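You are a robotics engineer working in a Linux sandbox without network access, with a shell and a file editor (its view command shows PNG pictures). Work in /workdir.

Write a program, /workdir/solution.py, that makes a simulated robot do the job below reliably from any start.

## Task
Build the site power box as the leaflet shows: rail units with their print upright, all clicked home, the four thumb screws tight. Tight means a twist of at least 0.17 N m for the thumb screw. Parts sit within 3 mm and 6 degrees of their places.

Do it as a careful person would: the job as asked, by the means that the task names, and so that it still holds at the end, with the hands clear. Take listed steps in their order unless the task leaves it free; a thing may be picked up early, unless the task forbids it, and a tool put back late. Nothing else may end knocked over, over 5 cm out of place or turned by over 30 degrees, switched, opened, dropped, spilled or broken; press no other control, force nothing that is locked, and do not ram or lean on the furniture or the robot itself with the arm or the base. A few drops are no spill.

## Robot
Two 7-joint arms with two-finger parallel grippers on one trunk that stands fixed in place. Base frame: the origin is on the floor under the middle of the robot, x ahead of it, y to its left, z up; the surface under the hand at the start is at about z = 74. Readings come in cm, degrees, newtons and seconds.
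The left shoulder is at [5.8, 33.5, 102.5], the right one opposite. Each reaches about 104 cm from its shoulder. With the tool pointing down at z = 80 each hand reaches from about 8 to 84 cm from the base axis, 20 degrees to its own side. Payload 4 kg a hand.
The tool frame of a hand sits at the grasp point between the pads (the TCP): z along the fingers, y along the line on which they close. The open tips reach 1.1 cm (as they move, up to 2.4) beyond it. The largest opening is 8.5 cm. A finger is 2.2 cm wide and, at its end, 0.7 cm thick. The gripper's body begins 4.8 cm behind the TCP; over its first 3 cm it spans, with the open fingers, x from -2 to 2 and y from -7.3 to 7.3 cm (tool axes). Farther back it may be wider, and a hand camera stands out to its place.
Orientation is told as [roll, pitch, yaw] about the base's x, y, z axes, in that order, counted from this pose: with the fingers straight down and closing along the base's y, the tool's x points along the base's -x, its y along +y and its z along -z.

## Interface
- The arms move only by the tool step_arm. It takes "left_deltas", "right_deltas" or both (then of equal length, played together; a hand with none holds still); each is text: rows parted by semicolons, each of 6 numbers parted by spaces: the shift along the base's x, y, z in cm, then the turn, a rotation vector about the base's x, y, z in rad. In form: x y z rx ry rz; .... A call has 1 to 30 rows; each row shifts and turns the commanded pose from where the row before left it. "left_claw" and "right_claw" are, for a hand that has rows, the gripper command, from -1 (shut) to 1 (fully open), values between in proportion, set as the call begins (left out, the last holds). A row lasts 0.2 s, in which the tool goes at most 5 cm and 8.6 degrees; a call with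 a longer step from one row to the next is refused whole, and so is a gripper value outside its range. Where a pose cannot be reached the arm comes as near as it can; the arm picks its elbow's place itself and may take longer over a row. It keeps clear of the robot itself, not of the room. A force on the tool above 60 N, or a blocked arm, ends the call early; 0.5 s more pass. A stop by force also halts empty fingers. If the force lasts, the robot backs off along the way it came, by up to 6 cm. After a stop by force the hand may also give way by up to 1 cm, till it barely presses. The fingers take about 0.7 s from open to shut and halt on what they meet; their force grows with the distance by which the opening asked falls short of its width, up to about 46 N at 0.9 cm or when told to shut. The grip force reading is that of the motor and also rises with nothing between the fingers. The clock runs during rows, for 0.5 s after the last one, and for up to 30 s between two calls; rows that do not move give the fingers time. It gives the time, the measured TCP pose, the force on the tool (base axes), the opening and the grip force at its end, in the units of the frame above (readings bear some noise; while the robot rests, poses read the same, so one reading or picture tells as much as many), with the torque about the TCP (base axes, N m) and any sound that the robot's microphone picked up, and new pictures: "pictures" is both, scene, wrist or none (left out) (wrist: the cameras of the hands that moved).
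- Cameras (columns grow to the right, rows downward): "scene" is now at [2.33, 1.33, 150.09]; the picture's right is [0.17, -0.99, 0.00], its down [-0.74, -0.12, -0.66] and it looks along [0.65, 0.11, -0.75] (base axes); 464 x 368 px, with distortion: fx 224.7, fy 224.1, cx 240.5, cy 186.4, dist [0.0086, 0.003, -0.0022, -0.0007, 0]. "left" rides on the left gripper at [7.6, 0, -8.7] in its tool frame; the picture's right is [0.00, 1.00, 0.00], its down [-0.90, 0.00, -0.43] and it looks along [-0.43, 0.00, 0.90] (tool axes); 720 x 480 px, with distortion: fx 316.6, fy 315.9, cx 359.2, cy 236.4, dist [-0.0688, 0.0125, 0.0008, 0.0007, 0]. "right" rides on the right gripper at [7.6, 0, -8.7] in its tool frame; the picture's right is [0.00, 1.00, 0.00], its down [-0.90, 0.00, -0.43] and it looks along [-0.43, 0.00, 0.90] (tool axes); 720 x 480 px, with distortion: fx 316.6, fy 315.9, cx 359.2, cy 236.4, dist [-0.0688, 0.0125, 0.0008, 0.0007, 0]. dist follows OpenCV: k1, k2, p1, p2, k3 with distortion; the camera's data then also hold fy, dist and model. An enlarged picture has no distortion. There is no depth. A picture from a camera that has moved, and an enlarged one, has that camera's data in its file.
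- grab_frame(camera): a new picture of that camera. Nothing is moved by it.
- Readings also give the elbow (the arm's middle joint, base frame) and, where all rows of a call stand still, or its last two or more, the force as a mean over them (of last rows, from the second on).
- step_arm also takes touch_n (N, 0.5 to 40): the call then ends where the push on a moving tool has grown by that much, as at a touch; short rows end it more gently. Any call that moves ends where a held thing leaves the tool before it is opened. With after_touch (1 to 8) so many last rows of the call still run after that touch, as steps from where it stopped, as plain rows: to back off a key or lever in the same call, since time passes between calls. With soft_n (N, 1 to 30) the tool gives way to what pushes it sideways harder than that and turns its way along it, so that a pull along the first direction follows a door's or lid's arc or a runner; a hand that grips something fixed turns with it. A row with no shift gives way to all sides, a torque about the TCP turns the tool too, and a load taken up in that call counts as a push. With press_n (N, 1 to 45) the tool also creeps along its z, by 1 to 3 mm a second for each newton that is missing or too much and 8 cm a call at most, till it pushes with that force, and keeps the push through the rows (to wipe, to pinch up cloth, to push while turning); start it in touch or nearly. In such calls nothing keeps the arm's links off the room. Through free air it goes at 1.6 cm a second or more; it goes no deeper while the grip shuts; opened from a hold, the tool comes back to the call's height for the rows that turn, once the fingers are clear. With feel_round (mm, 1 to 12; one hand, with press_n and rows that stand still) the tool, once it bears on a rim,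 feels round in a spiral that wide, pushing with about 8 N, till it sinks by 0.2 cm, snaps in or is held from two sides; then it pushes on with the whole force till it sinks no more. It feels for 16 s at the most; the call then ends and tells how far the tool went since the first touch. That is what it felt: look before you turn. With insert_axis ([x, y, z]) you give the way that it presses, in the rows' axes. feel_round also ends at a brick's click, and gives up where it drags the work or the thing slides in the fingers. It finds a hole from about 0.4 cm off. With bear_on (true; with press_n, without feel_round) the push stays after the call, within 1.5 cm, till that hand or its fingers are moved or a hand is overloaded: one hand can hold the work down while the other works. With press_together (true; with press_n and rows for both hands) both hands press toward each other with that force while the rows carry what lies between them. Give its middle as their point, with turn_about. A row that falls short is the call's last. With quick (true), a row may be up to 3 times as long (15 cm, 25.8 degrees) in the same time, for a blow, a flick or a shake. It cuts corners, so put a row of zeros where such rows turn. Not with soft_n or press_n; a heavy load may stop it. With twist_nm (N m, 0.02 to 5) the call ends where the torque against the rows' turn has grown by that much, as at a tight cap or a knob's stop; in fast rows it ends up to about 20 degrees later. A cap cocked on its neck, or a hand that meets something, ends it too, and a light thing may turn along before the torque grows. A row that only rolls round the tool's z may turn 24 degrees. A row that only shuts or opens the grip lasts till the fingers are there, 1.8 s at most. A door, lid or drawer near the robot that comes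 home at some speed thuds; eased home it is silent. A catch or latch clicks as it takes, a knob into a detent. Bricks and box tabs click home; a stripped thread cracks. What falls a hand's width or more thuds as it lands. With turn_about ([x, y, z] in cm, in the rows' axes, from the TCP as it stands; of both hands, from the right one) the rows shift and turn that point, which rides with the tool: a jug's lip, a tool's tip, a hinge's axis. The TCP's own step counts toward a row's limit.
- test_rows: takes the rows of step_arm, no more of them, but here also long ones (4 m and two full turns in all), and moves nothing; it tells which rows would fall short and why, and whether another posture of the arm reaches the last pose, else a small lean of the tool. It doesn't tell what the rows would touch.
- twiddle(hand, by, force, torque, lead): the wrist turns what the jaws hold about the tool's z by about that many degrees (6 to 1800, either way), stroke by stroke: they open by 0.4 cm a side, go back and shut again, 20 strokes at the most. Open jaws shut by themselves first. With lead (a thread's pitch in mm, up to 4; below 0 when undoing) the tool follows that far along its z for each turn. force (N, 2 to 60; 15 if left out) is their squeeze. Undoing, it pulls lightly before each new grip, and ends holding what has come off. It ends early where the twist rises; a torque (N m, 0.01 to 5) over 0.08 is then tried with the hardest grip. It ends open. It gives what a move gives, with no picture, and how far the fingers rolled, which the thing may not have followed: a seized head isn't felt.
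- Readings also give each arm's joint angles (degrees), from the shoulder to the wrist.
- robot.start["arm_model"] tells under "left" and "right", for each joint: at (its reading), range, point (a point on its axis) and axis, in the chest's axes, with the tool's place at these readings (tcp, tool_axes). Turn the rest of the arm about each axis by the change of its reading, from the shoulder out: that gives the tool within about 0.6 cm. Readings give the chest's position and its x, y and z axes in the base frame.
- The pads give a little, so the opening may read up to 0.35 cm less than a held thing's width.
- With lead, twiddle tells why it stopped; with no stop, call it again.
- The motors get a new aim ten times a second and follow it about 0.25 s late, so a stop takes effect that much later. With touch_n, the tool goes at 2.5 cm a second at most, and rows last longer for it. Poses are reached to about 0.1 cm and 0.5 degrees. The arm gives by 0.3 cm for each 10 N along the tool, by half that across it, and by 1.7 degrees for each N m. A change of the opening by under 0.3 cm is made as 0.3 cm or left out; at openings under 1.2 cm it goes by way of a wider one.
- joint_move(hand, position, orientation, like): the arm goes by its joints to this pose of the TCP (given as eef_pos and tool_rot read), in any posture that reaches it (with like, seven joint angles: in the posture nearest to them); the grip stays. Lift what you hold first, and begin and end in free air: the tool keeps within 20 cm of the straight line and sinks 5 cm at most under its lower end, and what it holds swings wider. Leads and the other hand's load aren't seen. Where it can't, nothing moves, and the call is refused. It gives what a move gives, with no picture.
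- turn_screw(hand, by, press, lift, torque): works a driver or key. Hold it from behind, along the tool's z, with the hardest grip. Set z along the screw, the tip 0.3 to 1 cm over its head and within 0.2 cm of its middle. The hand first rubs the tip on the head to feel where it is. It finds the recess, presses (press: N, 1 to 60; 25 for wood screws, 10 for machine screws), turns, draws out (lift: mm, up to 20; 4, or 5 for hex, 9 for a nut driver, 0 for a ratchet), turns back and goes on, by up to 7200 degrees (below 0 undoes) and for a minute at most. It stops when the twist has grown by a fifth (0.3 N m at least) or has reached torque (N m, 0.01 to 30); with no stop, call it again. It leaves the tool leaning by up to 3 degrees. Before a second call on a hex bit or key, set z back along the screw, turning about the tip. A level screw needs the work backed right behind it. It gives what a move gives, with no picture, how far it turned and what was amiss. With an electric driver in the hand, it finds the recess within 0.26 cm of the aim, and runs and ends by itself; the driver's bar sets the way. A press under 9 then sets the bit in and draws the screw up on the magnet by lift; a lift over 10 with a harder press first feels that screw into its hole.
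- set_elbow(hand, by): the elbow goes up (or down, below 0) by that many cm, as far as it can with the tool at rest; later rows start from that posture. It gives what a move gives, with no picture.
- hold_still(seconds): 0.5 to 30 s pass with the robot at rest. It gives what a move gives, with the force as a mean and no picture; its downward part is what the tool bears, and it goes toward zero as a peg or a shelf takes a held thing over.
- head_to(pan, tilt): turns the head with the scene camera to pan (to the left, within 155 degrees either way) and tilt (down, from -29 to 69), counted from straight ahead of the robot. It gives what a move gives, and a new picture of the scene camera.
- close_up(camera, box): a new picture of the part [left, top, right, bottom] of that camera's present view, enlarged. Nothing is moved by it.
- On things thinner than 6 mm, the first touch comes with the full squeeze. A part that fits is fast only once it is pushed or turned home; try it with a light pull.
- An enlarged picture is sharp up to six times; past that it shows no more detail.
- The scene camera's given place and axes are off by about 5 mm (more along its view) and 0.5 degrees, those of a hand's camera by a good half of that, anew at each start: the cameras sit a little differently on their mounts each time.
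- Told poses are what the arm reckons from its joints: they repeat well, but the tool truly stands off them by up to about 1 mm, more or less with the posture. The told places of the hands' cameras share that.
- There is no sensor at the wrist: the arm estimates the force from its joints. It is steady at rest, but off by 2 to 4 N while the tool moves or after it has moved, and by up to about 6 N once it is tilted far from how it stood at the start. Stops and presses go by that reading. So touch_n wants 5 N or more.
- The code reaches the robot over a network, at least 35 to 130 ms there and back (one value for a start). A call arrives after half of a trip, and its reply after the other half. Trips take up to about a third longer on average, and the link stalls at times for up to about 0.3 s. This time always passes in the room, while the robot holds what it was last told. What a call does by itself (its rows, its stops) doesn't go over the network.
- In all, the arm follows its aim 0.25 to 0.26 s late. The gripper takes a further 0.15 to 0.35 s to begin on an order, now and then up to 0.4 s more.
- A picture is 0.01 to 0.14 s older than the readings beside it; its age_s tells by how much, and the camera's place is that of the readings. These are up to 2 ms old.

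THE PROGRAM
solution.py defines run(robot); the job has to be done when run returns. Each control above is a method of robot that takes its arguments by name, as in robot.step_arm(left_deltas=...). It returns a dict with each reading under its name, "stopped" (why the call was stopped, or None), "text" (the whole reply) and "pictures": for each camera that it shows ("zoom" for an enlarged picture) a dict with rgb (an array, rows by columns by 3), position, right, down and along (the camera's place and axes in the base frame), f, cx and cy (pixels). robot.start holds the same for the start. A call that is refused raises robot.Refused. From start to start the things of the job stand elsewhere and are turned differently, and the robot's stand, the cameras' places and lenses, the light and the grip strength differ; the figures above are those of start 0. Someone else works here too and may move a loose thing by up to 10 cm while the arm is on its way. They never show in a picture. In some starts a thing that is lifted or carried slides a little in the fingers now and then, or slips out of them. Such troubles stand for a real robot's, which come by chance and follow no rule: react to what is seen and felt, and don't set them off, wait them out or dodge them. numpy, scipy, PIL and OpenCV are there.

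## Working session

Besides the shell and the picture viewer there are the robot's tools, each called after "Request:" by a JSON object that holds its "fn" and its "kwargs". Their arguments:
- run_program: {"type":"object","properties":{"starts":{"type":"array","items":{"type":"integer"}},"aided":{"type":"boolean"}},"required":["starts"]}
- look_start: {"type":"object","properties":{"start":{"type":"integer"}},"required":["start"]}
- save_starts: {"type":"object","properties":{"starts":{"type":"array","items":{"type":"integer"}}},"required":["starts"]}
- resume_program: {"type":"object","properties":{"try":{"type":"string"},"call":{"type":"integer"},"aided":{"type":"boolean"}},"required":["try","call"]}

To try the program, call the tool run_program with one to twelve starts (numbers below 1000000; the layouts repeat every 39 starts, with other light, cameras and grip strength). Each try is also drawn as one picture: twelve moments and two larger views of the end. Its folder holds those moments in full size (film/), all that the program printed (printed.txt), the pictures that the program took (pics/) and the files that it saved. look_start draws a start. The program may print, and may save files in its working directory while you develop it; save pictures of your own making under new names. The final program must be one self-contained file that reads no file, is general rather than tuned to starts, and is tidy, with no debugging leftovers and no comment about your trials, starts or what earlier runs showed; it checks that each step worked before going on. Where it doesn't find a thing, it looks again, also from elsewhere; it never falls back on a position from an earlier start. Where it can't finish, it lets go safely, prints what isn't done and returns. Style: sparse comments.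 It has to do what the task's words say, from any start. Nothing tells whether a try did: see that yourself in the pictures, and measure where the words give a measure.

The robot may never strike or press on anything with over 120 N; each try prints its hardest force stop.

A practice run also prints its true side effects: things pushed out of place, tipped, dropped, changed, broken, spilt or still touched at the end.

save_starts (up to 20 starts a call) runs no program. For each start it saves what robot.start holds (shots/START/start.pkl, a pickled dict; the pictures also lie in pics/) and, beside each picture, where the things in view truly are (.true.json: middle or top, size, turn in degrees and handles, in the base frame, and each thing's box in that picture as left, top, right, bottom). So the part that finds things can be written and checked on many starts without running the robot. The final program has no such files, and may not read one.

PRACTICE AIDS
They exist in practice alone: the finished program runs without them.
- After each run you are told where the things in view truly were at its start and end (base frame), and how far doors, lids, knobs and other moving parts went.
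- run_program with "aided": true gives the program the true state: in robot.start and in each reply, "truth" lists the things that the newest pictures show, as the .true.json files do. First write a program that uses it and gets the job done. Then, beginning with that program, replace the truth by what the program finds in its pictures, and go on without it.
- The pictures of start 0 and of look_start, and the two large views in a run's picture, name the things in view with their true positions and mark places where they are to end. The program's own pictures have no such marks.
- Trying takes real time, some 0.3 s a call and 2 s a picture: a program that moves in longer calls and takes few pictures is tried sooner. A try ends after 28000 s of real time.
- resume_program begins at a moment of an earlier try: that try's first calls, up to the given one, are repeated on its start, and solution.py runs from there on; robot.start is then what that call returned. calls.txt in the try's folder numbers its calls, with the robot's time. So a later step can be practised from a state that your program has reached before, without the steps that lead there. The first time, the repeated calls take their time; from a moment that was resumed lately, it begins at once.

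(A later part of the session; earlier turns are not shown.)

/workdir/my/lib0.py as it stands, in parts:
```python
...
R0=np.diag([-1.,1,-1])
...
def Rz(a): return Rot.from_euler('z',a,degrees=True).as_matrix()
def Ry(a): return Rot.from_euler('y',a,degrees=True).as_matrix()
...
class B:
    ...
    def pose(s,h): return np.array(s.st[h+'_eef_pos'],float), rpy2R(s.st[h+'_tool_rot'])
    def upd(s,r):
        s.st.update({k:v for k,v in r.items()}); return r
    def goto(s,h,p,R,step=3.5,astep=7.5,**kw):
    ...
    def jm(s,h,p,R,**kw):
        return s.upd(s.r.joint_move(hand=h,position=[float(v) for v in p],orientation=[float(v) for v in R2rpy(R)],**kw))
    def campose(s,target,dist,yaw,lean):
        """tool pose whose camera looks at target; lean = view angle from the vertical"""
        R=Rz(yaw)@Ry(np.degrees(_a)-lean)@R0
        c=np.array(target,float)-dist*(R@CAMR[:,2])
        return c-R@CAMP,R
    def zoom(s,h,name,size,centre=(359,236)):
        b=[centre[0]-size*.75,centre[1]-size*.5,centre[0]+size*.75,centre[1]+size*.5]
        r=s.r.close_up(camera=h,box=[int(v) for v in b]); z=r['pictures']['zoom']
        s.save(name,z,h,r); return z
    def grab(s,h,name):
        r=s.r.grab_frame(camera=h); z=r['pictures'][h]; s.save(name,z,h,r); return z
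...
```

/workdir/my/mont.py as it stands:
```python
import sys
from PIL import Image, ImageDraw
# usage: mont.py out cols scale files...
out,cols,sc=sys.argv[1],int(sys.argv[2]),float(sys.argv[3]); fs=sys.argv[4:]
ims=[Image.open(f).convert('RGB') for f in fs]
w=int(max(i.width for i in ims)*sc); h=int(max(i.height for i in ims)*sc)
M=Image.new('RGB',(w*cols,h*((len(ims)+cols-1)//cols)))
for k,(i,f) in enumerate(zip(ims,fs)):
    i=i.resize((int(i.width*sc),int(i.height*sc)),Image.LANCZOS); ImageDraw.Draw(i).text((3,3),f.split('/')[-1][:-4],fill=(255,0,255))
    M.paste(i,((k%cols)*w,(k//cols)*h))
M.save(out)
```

View /workdir/my/m.png

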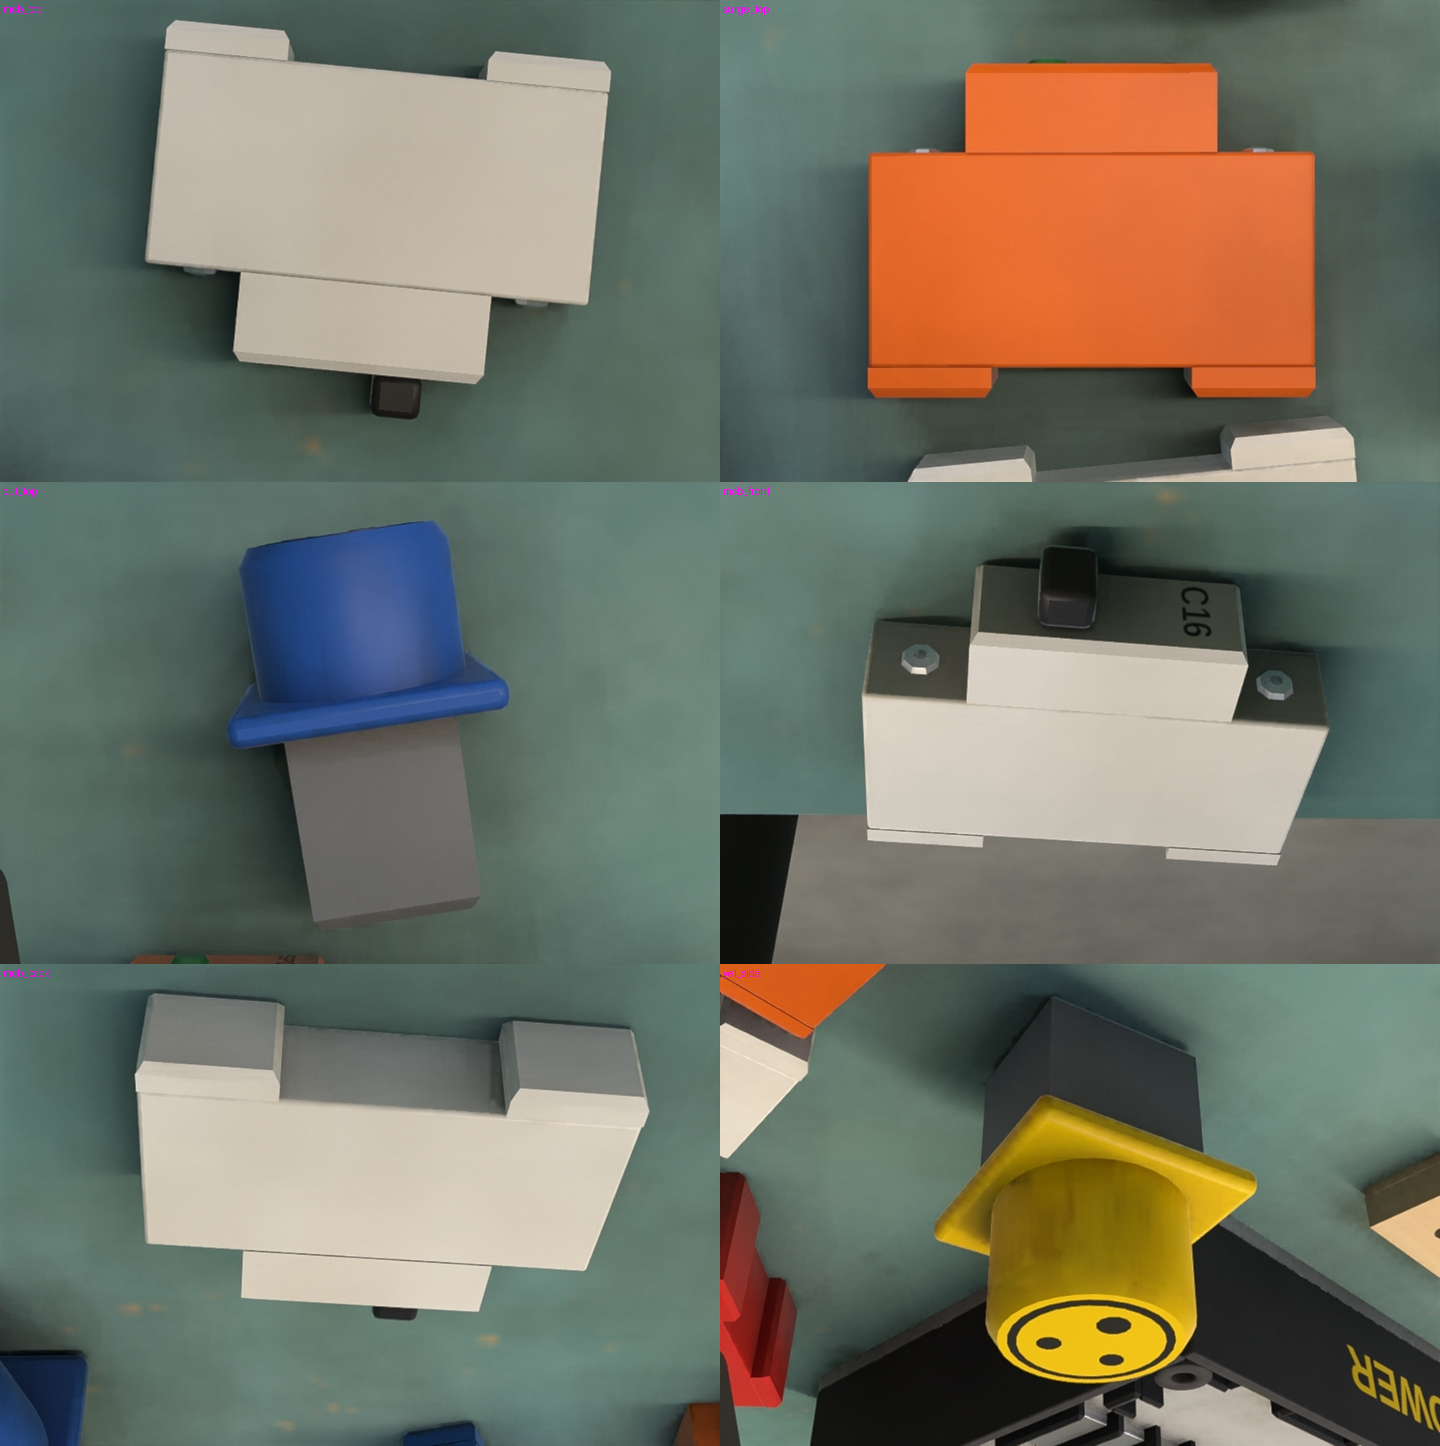

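View /workdir/my/m2.png

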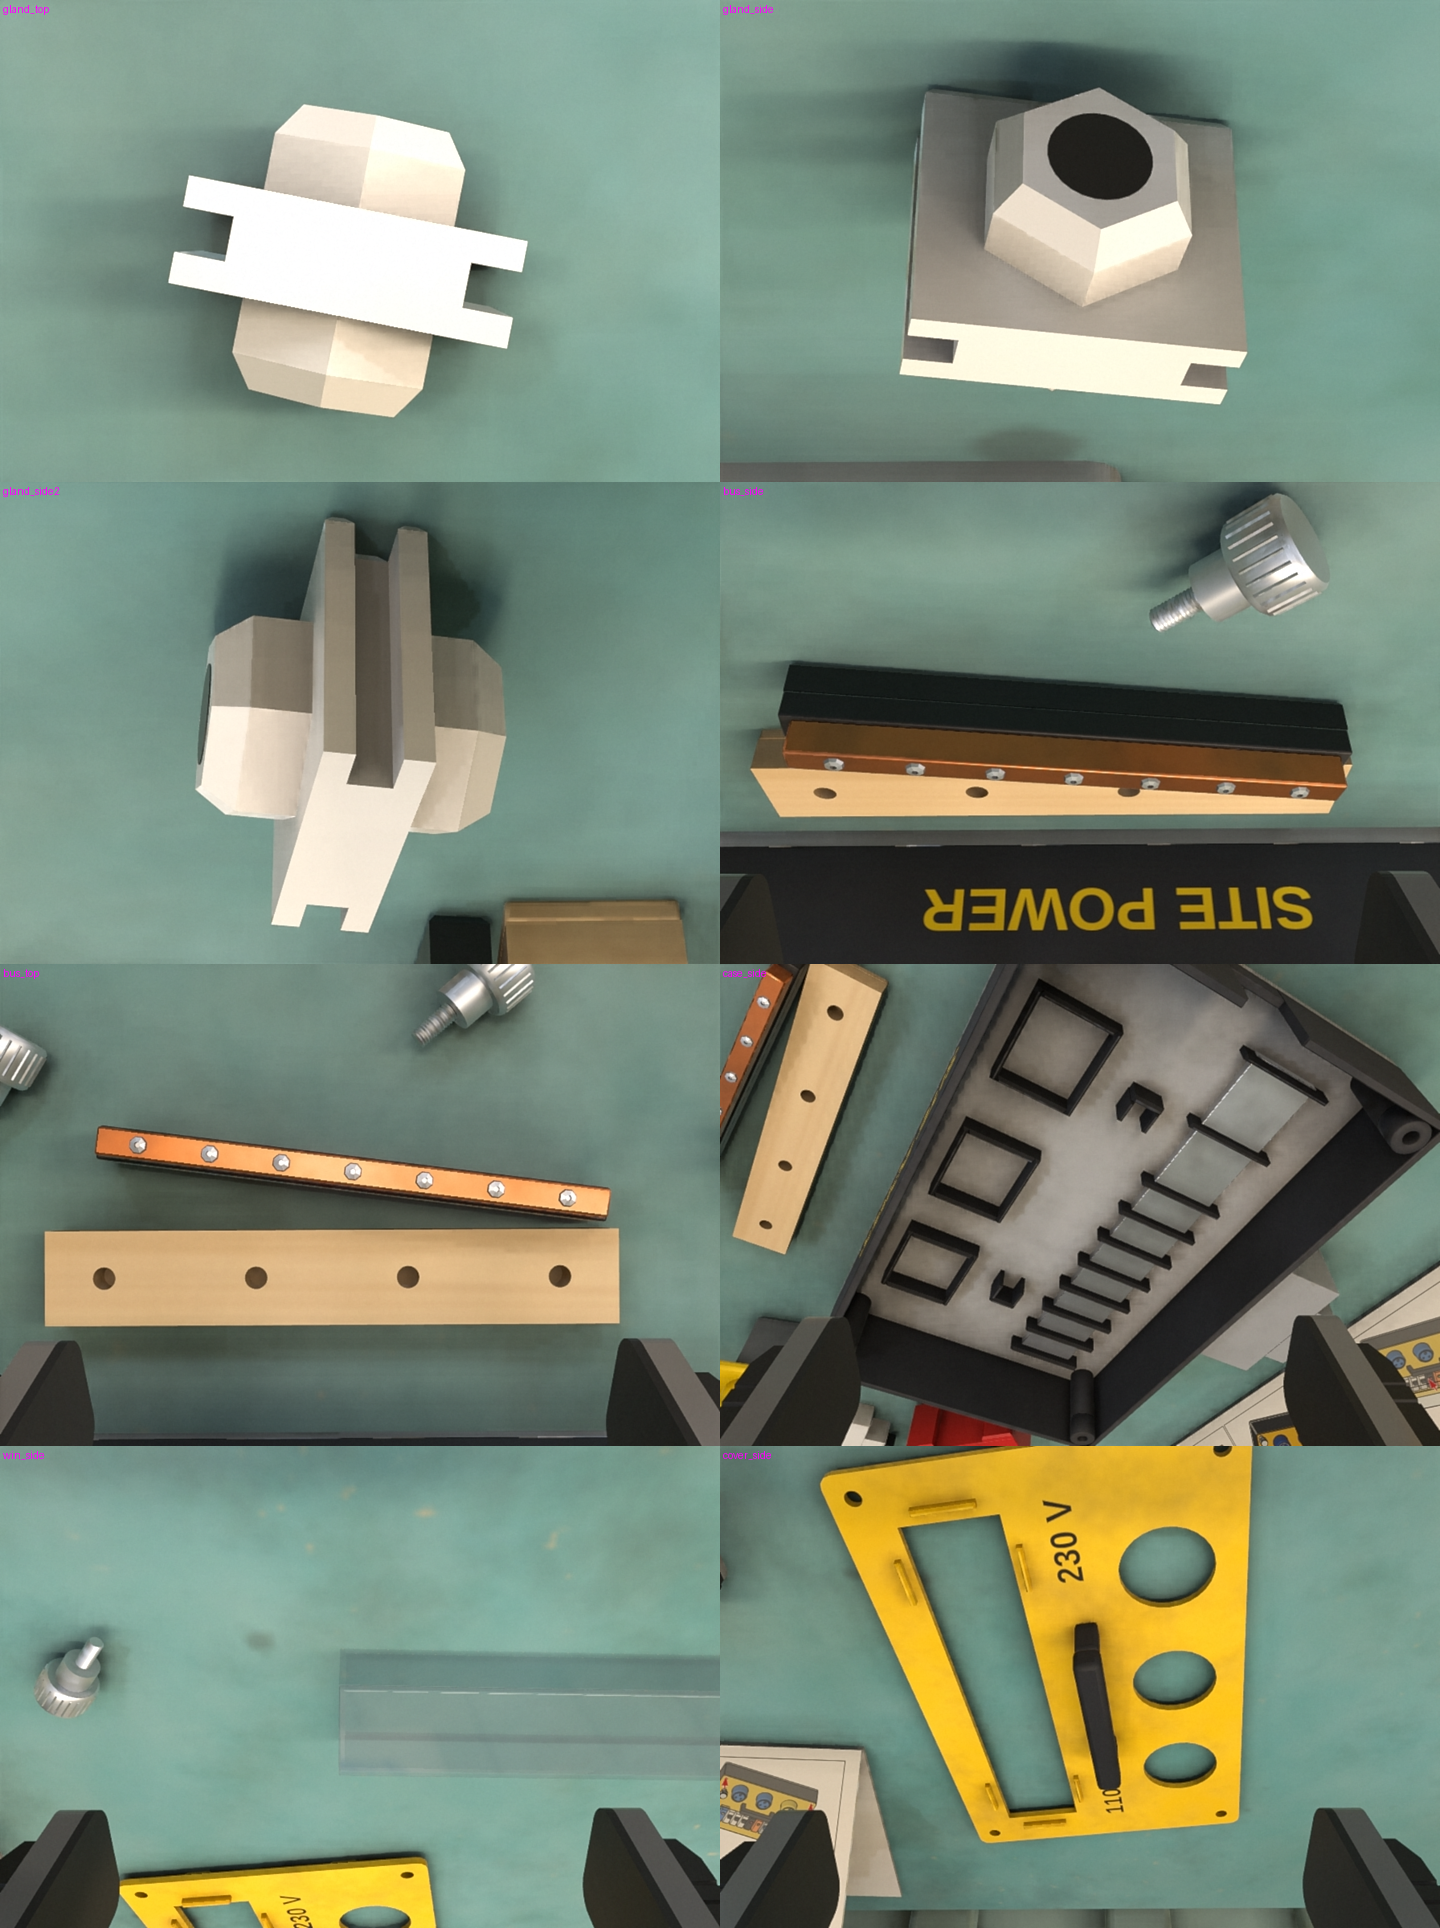

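```bash
cd /workdir
cat > my/t2.py <<'E'
def run(robot):
    b=B(robot)
    import time
    def J(h): return b.st[h+'_joint angles'],b.st[h+'_elbow']
    def go(h,p,yaw,tilt,az=0):
        R=Rz(az)@Ry(-tilt)@Rz(yaw-az)@R0
        t0=b.st['time_s']; w=time.time()
        r=b.goto(h,p,R,step=4.9,astep=8.5)
        pp,RR=b.pose(h)
        print(p,yaw,tilt,az,'->',J(h),'err',np.round(pp-p,2),round(np.degrees(Rot.from_matrix(RR@R.T).magnitude()),2),'dt %.1f real %.1f'%(b.st['time_s']-t0,time.time()-w))
        return r
    print(J('right'))
    r=robot.test_rows(right_deltas='0 0 0 0 0 -1.5'); print(r)
    r=robot.test_rows(right_deltas='0 0 0 0 0 1.5'); print(r['text'])
    r=robot.test_rows(right_deltas='10 0 0 0 0 0; 10 0 0 0 0 0;20 0 0 0 0 0'); print(r['text'])
    r=robot.test_rows(right_deltas='0 20 0 0 0 0; 0 20 0 0 0 0'); print(r['text'])
    r=go('right',[50,-25,100],0,0); print(r['text'])
    go('right',[50,-25,100],-80,0)
    go('right',[50,-25,100],-170,0)
    go('right',[50,-25,100],-170,45,0)
    go('right',[50,-25,100],-170,0)
    go('right',[50,-25,100],-170,45,180)
    go('right',[50,-25,100],-170,0)
    go('right',[50,-25,100],-90,45,90)
    go('right',[50,-25,100],-90,45,-90)
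    go('right',[50,-25,100],-170,0)
    go('right',[35,-25,95],-170,0)
    go('right',[35,-25,95],-170,60,0)
    go('right',[70,-25,95],-170,0)
    go('right',[50,-25,100],-170,0)
    go('right',[50,-25,100],-260,0)
    go('right',[50,-25,100],-340,0)
    go('right',[50,-25,100],-420,0)
    for i in range(6):
        r=b.upd(robot.step_arm(right_deltas='0 0 0 0 0 0')); print(r['right_eef_pos'],r['right_tool_rot'],J('right'))
    for i in range(6):
        r=b.upd(robot.step_arm(right_deltas='0.03 0 0 0 0 0')); print(r['right_eef_pos'],r['right_tool_rot'])
    # gripper portraits
    b.jm('right',[50,-8,103],Rz(-180)@R0)
    print(J('right'))
    for nm,yaw in (('side',-180),('front',-90)):
        go('right',[50,-8,103],yaw,0)
        p,R=b.campose([50,-8,110],35,-90,90)
        try: b.jm('left',p,R)
        except robot.Refused as e: print(e)
        for g in (1,0,-1):
            r=b.upd(robot.step_arm(right_deltas='0 0 0 0 0 0',right_claw=g)); print(g,r['right_finger_gap'],r['right_grasp_force'],r['time_s'])
            if nm=='front' or g==0:
                b.zoom('left',f'grip_{nm}_{g}',260); print(b.pose('right'))
    b.grab('right','closed')
    for g in (-.8,-.6,-.4,-.2,0.2,.4,.6,.8,.9,1):
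        r=b.upd(robot.step_arm(right_deltas='0 0 0 0 0 0',right_claw=g)); print(g,r['right_finger_gap'],r['right_grasp_force'],r['time_s'])
E
cat my/lib0.py my/t2.py > solution.py
```

```text
(no output)
```

Request:
{"fn": "run_program", "kwargs": {"starts": [29]}}

```text
start 29: the program ran to its end; ended at 82 s after 59 calls; force stops 0; side effects: none; picture: runs/006_start29/film.png
truly, at the start (base frame, cm): power box case middle [50.0, 5.0, 76.7], turned -90.0 degrees; copper busbar middle [27.6, 7.1, 75.4], turned -93.0 degrees; cable gland middle [33.5, 17.5, 75.7], turned -125.0 degrees; power box cover middle [53.9, 38.9, 76.2], turned 89.0 degrees; main switch middle [64.0, -14.9, 75.8], turned 36.0 degrees; earth leakage trip middle [39.0, -31.9, 75.8], turned -74.0 degrees; surge arrester middle [56.6, -28.7, 74.9], turned 173.0 degrees; supply lamp middle [41.8, -46.6, 74.9], turned 177.0 degrees; circuit breaker middle [53.0, -13.3, 74.9], turned 88.0 degrees; circuit breaker middle [43.7, -19.5, 74.9], turned 157.0 degrees; circuit breaker middle [50.6, -43.1, 74.9], turned 4.0 degrees; neutral block middle [72.3, -27.4, 74.9], turned -35.0 degrees; earth block middle [61.3, -42.8, 74.9], turned -36.0 degrees; yellow site outlet middle [35.8, -9.3, 76.6], turned 87.0 degrees; blue site outlet middle [34.2, -21.0, 76.6], turned 157.0 degrees; blue site outlet middle [32.8, -39.9, 76.6], turned 11.0 degrees
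truly, at the end (base frame, cm): power box case middle [50.0, 5.0, 76.7], turned -90.0 degrees; copper busbar middle [27.6, 7.1, 75.4], turned -93.0 degrees; cable gland middle [33.5, 17.5, 75.7], turned -125.0 degrees; power box cover middle [53.9, 38.9, 76.2], turned 89.0 degrees; main switch middle [64.0, -14.9, 75.8], turned 36.0 degrees; earth leakage trip middle [39.0, -31.9, 75.8], turned -74.0 degrees; surge arrester middle [56.6, -28.7, 74.9], turned 173.0 degrees; supply lamp middle [41.8, -46.6, 74.9], turned 177.0 degrees; circuit breaker middle [53.0, -13.3, 74.9], turned 88.0 degrees; circuit breaker middle [43.7, -19.5, 74.9], turned 157.0 degrees; circuit breaker middle [50.6, -43.1, 74.9], turned 4.0 degrees; neutral block middle [72.3, -27.4, 74.9], turned -35.0 degrees; earth block middle [61.3, -42.8, 74.9], turned -36.0 degrees; yellow site outlet middle [35.8, -9.3, 76.6], turned 87.0 degrees; blue site outlet middle [34.2, -21.0, 76.6], turned 157.0 degrees; blue site outlet middle [32.8, -39.9, 76.6], turned 11.0 degrees
3.2, 98.2, -119.8], [25.88, -5.1, 126.81]) err [-0.07  0.06 -0.16] 0.3 dt 2.7 real 2.0
[50, -25, 100] -420 0 0 -> ([50.9, 69.1, 119.9, 90.9, -66.1, 117.4, -175.5], [32.09, -3.3, 117.0]) err [-0.05 -0.09 -0.01] 13.0 dt 2.4 real 1.6
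[49.96, -25.1, 100.03] [0.4, 0.1, -46.9] ([50.8, 68.9, 119.8, 90.8, -66.1, 117.4, -175.4], [32.1, -3.29, 117.1])
[49.95, -25.1, 100.03] [0.4, 0.1, -46.9] ([50.8, 68.9, 119.8, 90.8, -66.1, 117.4, -175.4], [32.1, -3.29, 117.1])
[49.96, -25.1, 100.03] [0.4, 0.1, -46.9] ([50.8, 68.9, 119.8, 90.8, -66.1, 117.4, -175.4], [32.1, -3.29, 117.1])
[49.95, -25.1, 100.03] [0.4, 0.1, -46.9] ([50.8, 68.9, 119.8, 90.8, -66.1, 117.4, -175.4], [32.1, -3.29, 117.1])
[49.96, -25.1, 100.03] [0.4, 0.1, -46.9] ([50.8, 68.9, 119.8, 90.8, -66.1, 117.4, -175.4], [32.1, -3.29, 117.1])
[49.95, -25.1, 100.03] [0.4, 0.1, -46.9] ([50.8, 68.9, 119.8, 90.8, -66.1, 117.4, -175.4], [32.1, -3.29, 117.1])
[49.96, -25.1, 100.03] [0.4, 0.1, -46.9]
[49.95, -25.1, 100.03] [0.4, 0.1, -46.9]
[49.96, -25.1, 100.03] [0.4, 0.1, -46.9]
[50.03, -25.18, 99.99] [0.4, 0.1, -46.9]
[50.02, -25.18, 100.0] [0.4, 0.1, -46.9]
[50.02, -25.18, 100.0] [0.4, 0.1, -46.9]
([62.9, 37.8, 64.2, 73.8, -33.4, 88.1, -3.0], [18.81, -10.01, 135.4])
[50, -8, 103] -180 0 0 -> ([62.8, 37.3, 64.2, 74.3, -33.5, 87.9, -2.7], [18.7, -10.31, 135.62]) err [-0.05 -0.08  0.06] 0.42 dt 0.9 real 0.7
1 8.53 0.0 55.6
0 4.28 0.0 57.1
(array([ 49.98,  -8.08, 103.04]), array([[ 0.99999695, -0.00175444, -0.00173616],
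       [-0.00174533, -0.99998475,  0.005239  ],
       [-0.00174533, -0.00523596, -0.99998477]]))
-1 0.0 39.1 59.3
[50, -8, 103] -90 0 0 -> ([53.8, 31.3, 42.8, 73.8, -21.0, 82.5, 77.4], [19.7, -15.5, 138.19]) err [-0.04  0.09 -0.01] 0.2 dt 2.9 real 2.2
1 8.53 0.1 64.8
(array([ 49.97,  -7.91, 102.99]), array([[-0.00174532,  0.99999696,  0.00173923],
       [ 0.99999238,  0.00173923,  0.00349369],
       [ 0.00349065,  0.00174532, -0.99999238]]))
0 4.24 0.0 66.8
(array([ 49.97,  -7.91, 102.99]), array([[-0.00174532,  0.99999696,  0.00173923],
       [ 0.99999238,  0.00173923,  0.00349369],
       [ 0.00349065,  0.00174532, -0.99999238]]))
-1 0.0 40.1 69.1
(array([ 49.97,  -7.91, 102.99]), array([[-0.00174532,  0.99999696,  0.00173923],
       [ 0.99999238,  0.00173923,  0.00349369],
       [ 0.00349065,  0.00174532, -0.99999238]]))
-0.8 0.8 0.0 71.0
-0.6 1.68 0.0 72.3
-0.4 2.6 0.1 73.7
-0.2 3.4 0.1 74.8
0.2 5.08 0.1 76.2
0.4 6.01 0.1 77.5
0.6 6.8 0.1 78.7
0.8 7.69 0.1 79.9
0.9 8.08 0.1 81.2
1 8.48 0.1 82.2
```

```bash
cd /workdir; head -c 7500 runs/006_start29/printed.txt; cd runs/006_start29;  python3 ../../my/mont.py ../../my/m.png 2 1 grip_side_0.png grip_front_1.png grip_front_0.png grip_front_-1.png closed.png
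```

```text
([34.5, 30.4, 59.7, 90.5, -27.1, 74.7, -150.9], [24.4, -21.42, 138.49])
{'stopped': None, 'text': 'right hand would fall short: row 1 (row 1: joint 6, 7 at its end (1 is at the shoulder); short by 0.1 cm and 26.0 degrees; another posture of the arm reaches the last pose)', 'right hand would fall short': 'row 1 (row 1: joint 6, 7 at its end (1 is at the shoulder); short by 0.1 cm and 26.0 degrees; another posture of the arm reaches the last pose)', 'pictures': {}}
every row is in reach
right hand would fall short: row 3 (row 3: joint 7 at its end (1 is at the shoulder); short by 17.1 cm and 0.0 degrees; no clear posture reaches the last pose from here)
right hand would fall short: row 2 (row 2: joint 6, 7 at its end (1 is at the shoulder); short by 3.4 cm and 0.0 degrees; another posture of the arm reaches the last pose)
[50, -25, 100] 0 0 0 -> ([49.3, 29.2, 60.8, 90.5, -25.9, 75.6, -165.0], [20.38, -17.7, 138.88]) err [-0.04  0.01  0.02] 0.17 dt 1.8 real 0.8
time_s: 1.8
left_eef_pos: [43.64, 14.56, 106.19]
left_tool_rot: [-0.1, -0.1, 0.1]
left_wrist_force: [0.5, 1.0, -0.8]
left_ft_torque: [-0.18, -0.14, -0.01]
left_finger_gap: 8.53
left_grasp_force: 0.0
left_joint angles: [3.3, 17.9, -31.3, 84.9, 9.3, 79.7, 144.9]
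left_elbow: [18.69, 32.91, 142.59]
right_eef_pos: [49.96, -24.99, 100.02]
right_tool_rot: [-0.1, -0.1, 0.1]
right_wrist_force: [1.4, -0.6, 0.5]
right_ft_torque: [0.2, 0.12, -0.05]
right_finger_gap: 8.53
right_grasp_force: 0.0
right_joint angles: [49.3, 29.2, 60.8, 90.5, -25.9, 75.6, -165.0]
right_elbow: [20.38, -17.7, 138.88]
right joints allow a turn about the tool's z of: [40.0, -360.0]
chest position: [-0.01, -0.02, 102.49]
chest axes: [[1.0, 0.0, 0.0], [0.0, 1.0, 0.0], [0.0, 0.0, 1.0]]
head pan, tilt: [-0.3, 63.7]
[50, -25, 100] -80 0 0 -> ([50.8, 69.3, 120.2, 91.1, -66.3, 117.7, -175.1], [32.2, -3.3, 116.81]) err [-0.16 -0.16 -0.07] 33.0 dt 2.1 real 1.2
[50, -25, 100] -170 0 0 -> ([50.6, 69.3, 120.1, 91.1, -66.3, 117.7, -175.6], [32.19, -3.41, 116.88]) err [-0.13 -0.22 -0.09] 122.5 dt 0.9 real 0.5
[50, -25, 100] -170 45 0 -> ([50.9, 69.3, 120.5, 91.9, -66.3, 117.4, -175.6], [32.12, -3.29, 116.8]) err [-0.25 -0.31 -0.07] 126.53 dt 0.9 real 0.5
[50, -25, 100] -170 0 0 -> ([50.9, 69.3, 120.4, 92.2, -66.2, 117.2, -175.3], [32.1, -3.19, 116.83]) err [-0.34 -0.41 -0.2 ] 122.0 dt 0.8 real 0.9
[50, -25, 100] -170 45 180 -> ([50.9, 69.3, 120.4, 92.2, -66.2, 117.2, -175.3], [32.1, -3.19, 116.83]) err [-0.34 -0.41 -0.2 ] 127.04 dt 0.8 real 0.6
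[50, -25, 100] -170 0 0 -> ([50.9, 69.3, 120.5, 92.4, -66.0, 117.2, -175.5], [32.1, -3.19, 116.83]) err [-0.46 -0.52 -0.19] 121.5 dt 0.9 real 0.6
[50, -25, 100] -90 45 90 -> ([50.7, 69.2, 120.3, 92.6, -66.2, 117.3, -175.3], [32.22, -3.4, 116.89]) err [-0.44 -0.53 -0.29] 60.04 dt 0.8 real 0.6
[50, -25, 100] -90 45 -90 -> ([51.1, 69.4, 120.8, 93.3, -66.1, 116.8, -175.5], [31.99, -3.1, 116.81]) err [-0.56 -0.62 -0.28] 60.03 dt 0.8 real 0.6
[50, -25, 100] -170 0 0 -> ([51.1, 69.4, 120.8, 93.3, -66.1, 116.9, -175.4], [32.0, -3.1, 116.7]) err [-0.56 -0.64 -0.28] 121.01 dt 0.9 real 0.5
[35, -25, 95] -170 0 0 -> ([50.9, 70.1, 121.7, 93.8, -66.4, 117.6, -175.1], [32.31, -3.09, 116.31]) err [14.25 -0.71  4.62] 120.51 dt 0.8 real 0.9
[35, -25, 95] -170 60 0 -> ([51.1, 69.9, 122.2, 96.1, -66.6, 117.3, -175.5], [32.1, -3.02, 116.4]) err [13.78 -0.89  4.48] 126.18 dt 0.8 real 0.6
[70, -25, 95] -170 0 0 -> ([51.0, 70.0, 122.1, 96.2, -66.6, 117.2, -175.3], [32.21, -3.07, 116.3]) err [-21.21  -0.98   4.37] 118.53 dt 0.9 real 0.6
[50, -25, 100] -170 0 0 -> ([50.8, 69.9, 121.9, 96.3, -66.7, 117.3, -175.6], [32.29, -3.21, 116.5]) err [-1.21 -0.98 -0.63] 118.02 dt 0.8 real 0.6
[50, -25, 100] -260 0 0 -> ([55.8, 40.4, 83.1, 90.3, -40.6, 85.6, -50.6], [22.5, -10.61, 134.09]) err [ 0.08 -0.18  0.16] 0.58 dt 4.2 real 2.7
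[50, -25, 100] -340 0 0 -> ([56.7, 53.8, 100.7, 90.9, -53.2, 98.2, -119.8], [25.88, -5.1, 126.81]) err [-0.07  0.06 -0.16] 0.3 dt 2.7 real 2.0
[50, -25, 100] -420 0 0 -> ([50.9, 69.1, 119.9, 90.9, -66.1, 117.4, -175.5], [32.09, -3.3, 117.0]) err [-0.05 -0.09 -0.01] 13.0 dt 2.4 real 1.6
[49.96, -25.1, 100.03] [0.4, 0.1, -46.9] ([50.8, 68.9, 119.8, 90.8, -66.1, 117.4, -175.4], [32.1, -3.29, 117.1])
[49.95, -25.1, 100.03] [0.4, 0.1, -46.9] ([50.8, 68.9, 119.8, 90.8, -66.1, 117.4, -175.4], [32.1, -3.29, 117.1])
[49.96, -25.1, 100.03] [0.4, 0.1, -46.9] ([50.8, 68.9, 119.8, 90.8, -66.1, 117.4, -175.4], [32.1, -3.29, 117.1])
[49.95, -25.1, 100.03] [0.4, 0.1, -46.9] ([50.8, 68.9, 119.8, 90.8, -66.1, 117.4, -175.4], [32.1, -3.29, 117.1])
[49.96, -25.1, 100.03] [0.4, 0.1, -46.9] ([50.8, 68.9, 119.8, 90.8, -66.1, 117.4, -175.4], [32.1, -3.29, 117.1])
[49.95, -25.1, 100.03] [0.4, 0.1, -46.9] ([50.8, 68.9, 119.8, 90.8, -66.1, 117.4, -175.4], [32.1, -3.29, 117.1])
[49.96, -25.1, 100.03] [0.4, 0.1, -46.9]
[49.95, -25.1, 100.03] [0.4, 0.1, -46.9]
[49.96, -25.1, 100.03] [0.4, 0.1, -46.9]
[50.03, -25.18, 99.99] [0.4, 0.1, -46.9]
[50.02, -25.18, 100.0] [0.4, 0.1, -46.9]
[50.02, -25.18, 100.0] [0.4, 0.1, -46.9]
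([62.9, 37.8, 64.2, 73.8, -33.4, 88.1, -3.0], [18.81, -10.01, 135.4])
[50, -8, 103] -180 0 0 -> ([62.8, 37.3, 64.2, 74.3, -33.5, 87.9, -2.7], [18.7, -10.31, 135.62]) err [-0.05 -0.08  0.06] 0.42 dt 0.9 real 0.7
1 8.53 0.0 55.6
0 4.28 0.0 57.1
(array([ 49.98,  -8.08, 103.04]), array([[ 0.99999695, -0.00175444, -0.00173616],
       [-0.00174533, -0.99998475,  0.005239  ],
       [-0.00174533, -0.00523596, -0.99998477]]))
-1 0.0 39.1 59.3
[50, -8, 103] -90 0 0 -> ([53.8, 31.3, 42.8, 73.8, -21.0, 82.5, 77.4], [19.7, -15.5, 138.19]) err [-0.04  0.09 -0.01] 0.2 dt 2.9 real 2.2
1 8.53 0.1 64.8
(array([ 49.97,  -7.91, 102.99]), array([[-0.00174532,  0.99999696,  0.00173923],
       [ 0.99999238,  0.00173923,  0.00349369],
       [ 0.00349065,  0.00174532, -0.99999238]]))
0 4.24 0.0 66.8
(array([ 49.97,  -7.91, 102.99]), array([[-0.00174532,  0.99999696,  0.00173923],
       [ 0.99999238,  0.00173923,  0.00349369],
       [ 0.00349065,  0.00174532, -0.99999238]]))
-1 0.0 40.1 69.1
(array([ 49.97,  -7.91, 102.99]), array([[-0.00174532,  0.99999696,  0.00173923],
       [ 0.99999238,  0.00173923,  0.00349369],
       [ 0.00349065,  0.00174532, -0.99999238]]))
-0.8 0.8 0.0 71.0
-0.6 1.68 0.0 72.3
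-0.4 2.6 0.1 73.7
-0.2 3.4 0.1 74.8
0.2 5.08 0.1 76.2
0.4 6.01 0.1 77.5
0.6 6.8 0.1 78.7
0.8 7.69 0.1 79.9
0.9 8.08 0.1 81.2
1 8.48 0.1 82.2
```

View /workdir/my/m.png

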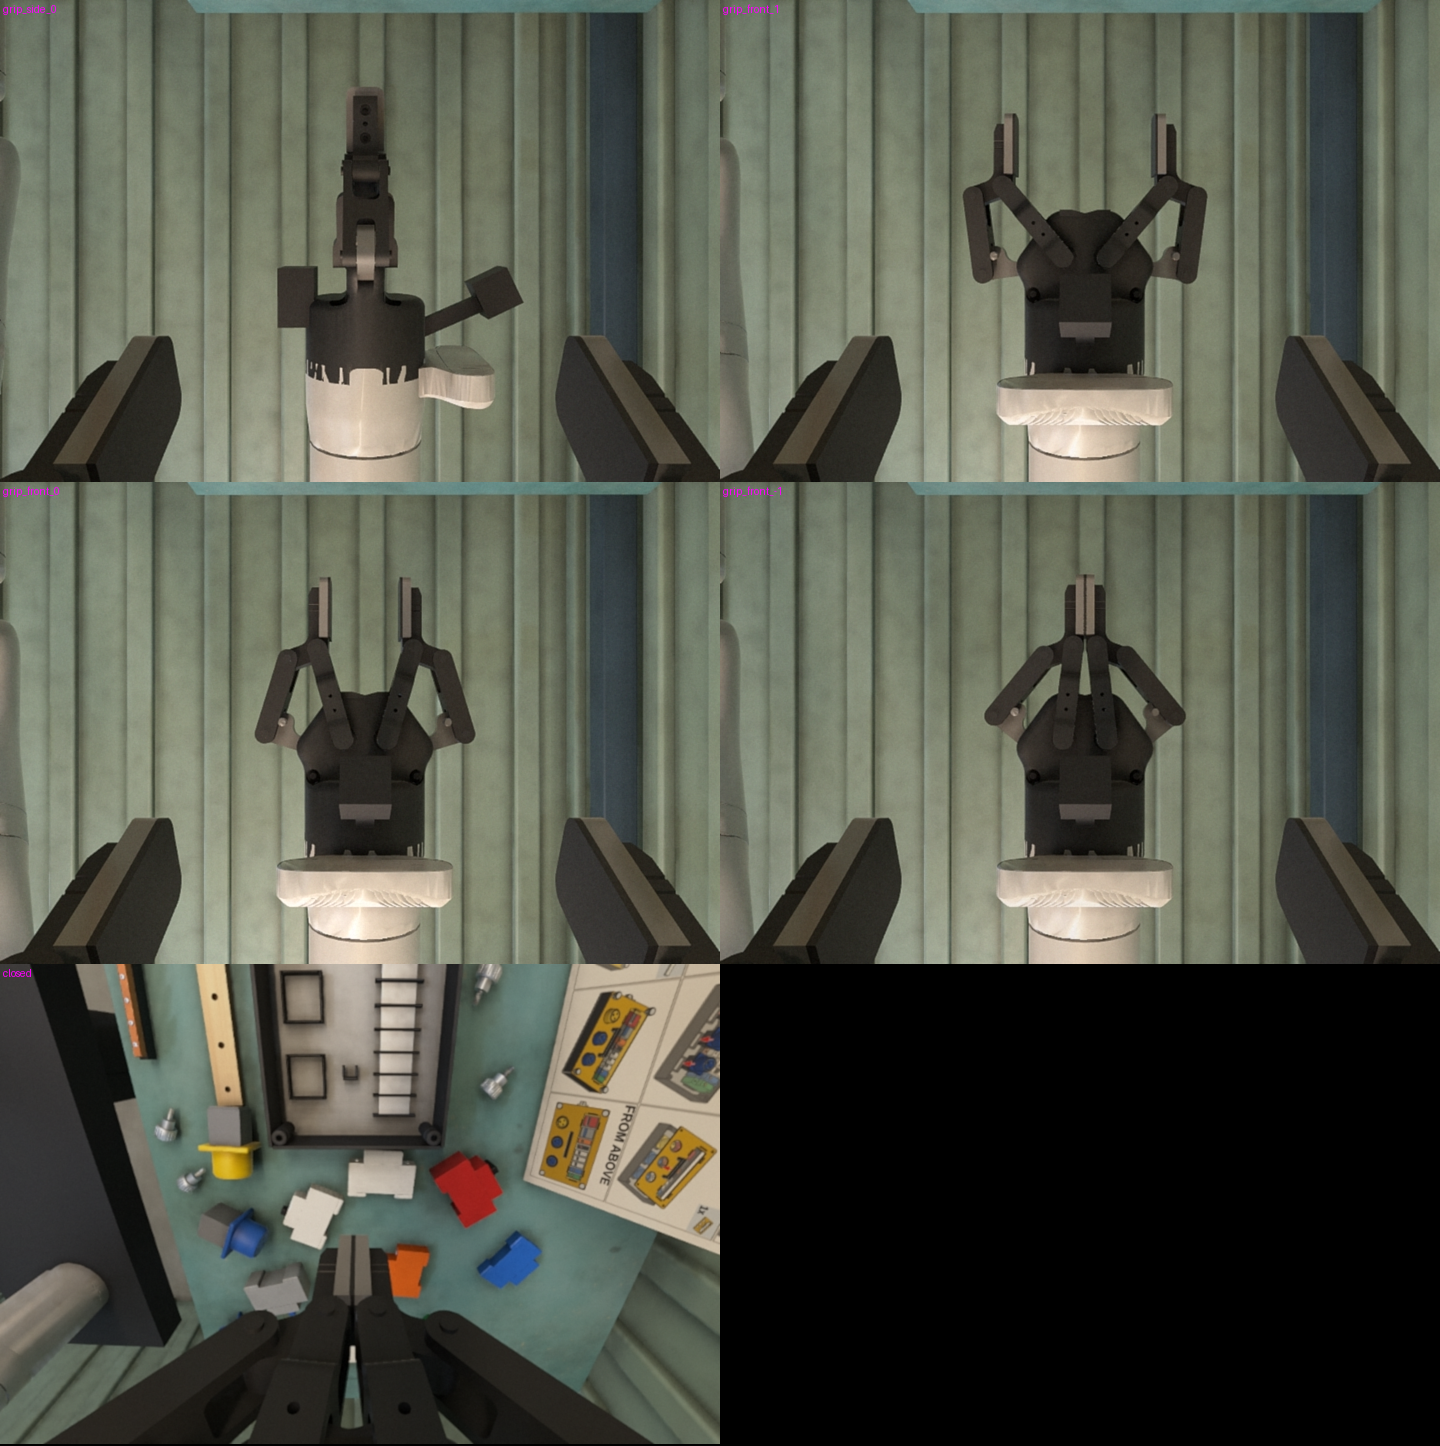

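```bash
cd /workdir
cat > my/kin0.py <<'E'
def rot(axis,deg):
    a=np.radians(np.asarray(deg,float)); c,s=np.cos(a),np.sin(a)
    i,j={'x':(1,2),'y':(2,0),'z':(0,1)}[axis]
    M=np.zeros(a.shape+(3,3)); M[...,3-i-j,3-i-j]=1
    M[...,i,i]=M[...,j,j]=c; M[...,j,i]=s; M[...,i,j]=-s
    return M
class Kin:
    def __init__(s,start,h):
        m=start['arm_model'][h]; s.s=1 if h=='left' else -1
        P=np.array(m['point'])+start['chest position']
        s.S=np.r_[P[0][:2],P[1][2]]; s.l1=42.08; s.l2=31.43; s.l3=np.linalg.norm(np.array(m['tcp'])-m['point'][5])
        s.lim=np.array(m['range']); s.C=np.eye(3)
        s.C=s.fk(np.array(m['at']))[1].T@np.array(m['tool_axes']).T
    def fk(s,q):
        q=np.asarray(q,float)
        A=rot('z',-s.s*q[...,0])@rot('y',q[...,1]); E=s.S+s.l1*A[...,2]
        A=A@rot('z',s.s*q[...,2])@rot('y',q[...,3]); W=E+s.l2*A[...,2]
        A=A@rot('z',s.s*q[...,4])@rot('y',q[...,5])@rot('z',s.s*q[...,6])@s.C
        return W+s.l3*A[...,2],A,E,W
    def ik(s,p,R,sw=np.arange(-60,61,10.)):
        W=p-s.l3*R[:,2]; d=W-s.S; L=np.linalg.norm(d); u=d/L
        if L>s.l1+s.l2-0.7: return None
        a=(s.l1**2-s.l2**2+L*L)/(2*L); r=np.sqrt(max(s.l1**2-a*a,0))
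        side=np.cross([0,0,1],u); side/=np.linalg.norm(side); up=np.cross(u,side)
        t=np.radians(sw)[:,None]
        E=a*u+r*(np.cos(t)*up+np.sin(t)*side*s.s)
        j1=np.degrees(np.arctan2(E[:,1],E[:,0])); j2=np.degrees(np.arccos(E[:,2]/s.l1))
        A=rot('z',j1)@rot('y',j2); f=np.einsum('nji,nj->ni',A,(d-E)/s.l2)
        j3=np.degrees(np.arctan2(f[:,1],f[:,0])); j4=np.degrees(np.arccos(np.clip(f[:,2],-1,1)))
        M=(A@rot('z',j3)@rot('y',j4)).transpose(0,2,1)@R@s.C.T
        j5=np.degrees(np.arctan2(M[:,1,2],M[:,0,2])); j6=np.degrees(np.arccos(np.clip(M[:,2,2],-1,1))); j7=np.degrees(np.arctan2(M[:,2,1],-M[:,2,0]))
        q=np.c_[-s.s*j1,j2,s.s*j3,j4,s.s*j5,j6,s.s*j7]
        mg=np.minimum(q-s.lim[:,0],s.lim[:,1]-q).min(1)
        cost=((sw-10)/40)**2+np.maximum(0,20-mg)**2/100+1e3*(mg<3)
        k=cost.argmin()
        return q[k] if cost[k]<1e3 else None
E
cat > my/t3.py <<'E'
def run(robot):
    b=B(robot); K={h:Kin(robot.start,h) for h in ('left','right')}
    import time
    def jm(h,p,R):
        q=K[h].ik(np.array(p,float),R)
        if q is None: print('no ik',p); return False
        t0=b.st['time_s']; w=time.time(); q0=np.array(b.st[h+'_joint angles'])
        try: r=b.jm(h,p,R,like=[float(v) for v in q])
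        except robot.Refused as e: print('refused',e,p,q.round()); return False
        pp,RR=b.pose(h)
        print('jm dq',np.round(np.array(b.st[h+'_joint angles'])-q),'err',np.round(pp-p,2),round(np.degrees(Rot.from_matrix(RR@R.T).magnitude()),2),'maxq %.0f dt %.1f real %.1f'%(abs(q-q0).max(),b.st['time_s']-t0,time.time()-w),r['stopped'])
        return True
    def view(h,name,t,dist,yaw,lean,size,c=(359,200)):
        p,R=b.campose(t,dist,yaw,lean)
        if jm(h,p,R): b.zoom(h,name,size,c)
    jm('right',[32,-42,105],Rz(150)@R0)
    C=np.array([50,5,75.])
    view('left','c_all',C,36,180,0,230)
    view('left','c_all2',C,40,90,0,330)
    view('left','c_all3',C,40,-90,0,330)
    for i,(dx,dy) in enumerate([(4,8),(4,-8),(-4,8),(-4,-8)]):
        view('left',f'c_t{i}',C+[dx,dy,0],26,180,0,150,(359,236))
    view('left','c_slot',C+[0,14.5,3],22,90,50,110,(359,236))
    view('left','c_slot2',C+[0,14.5,3],22,-90,55,110,(359,236))
    view('left','c_rib',C+[4,0,0.5],20,-90,45,110,(359,236))
    view('left','c_rib2',C+[4,5,0.5],22,20,40,110,(359,236))
    view('left','c_pock',C+[-5,0,0.5],22,180,35,110,(359,236))
    view('left','c_clip',C+[-1,7,0.5],20,90,35,90,(359,236))
    view('left','c_boss',C+[8,13,4],20,45,35,90,(359,236))
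    view('left','strip',[35,5,75],24,180,0,180,(359,236))
    view('left','strip2',[35,5,75],24,120,40,180,(359,236))
    view('left','cov_all',[53.9,38.9,75],36,180,0,230)
    view('left','cov_side',[53.9,38.9,75],38,180,55,230)
    view('left','cov_side2',[53.9,38.9,75],36,-70,60,230)
    view('left','win_all',[33,33,75],36,180,0,230)
    view('left','win_side',[33,33,75],32,180,50,230)
    view('left','win_side2',[33,33,75],30,-60,55,200)
    jm('left',[50,20,100],Rz(180)@R0)
    for d in ['0.03 0 0']*6+['-0.03 0 0']*8+['0 0.05 0']*5+['0 0 0.05']*4+['1 0 0','-1 0 0','0 1 0','0 -1 0','0 0 1','0 0 -1','0 0 0']:
        r=b.upd(robot.step_arm(left_deltas=d+' 0 0 0')); print(d,r['left_eef_pos'],r['left_tool_rot'],r['left_wrist_force'])
E
cat my/lib0.py my/kin0.py my/t3.py > solution.py
```

```text
(no output)
```

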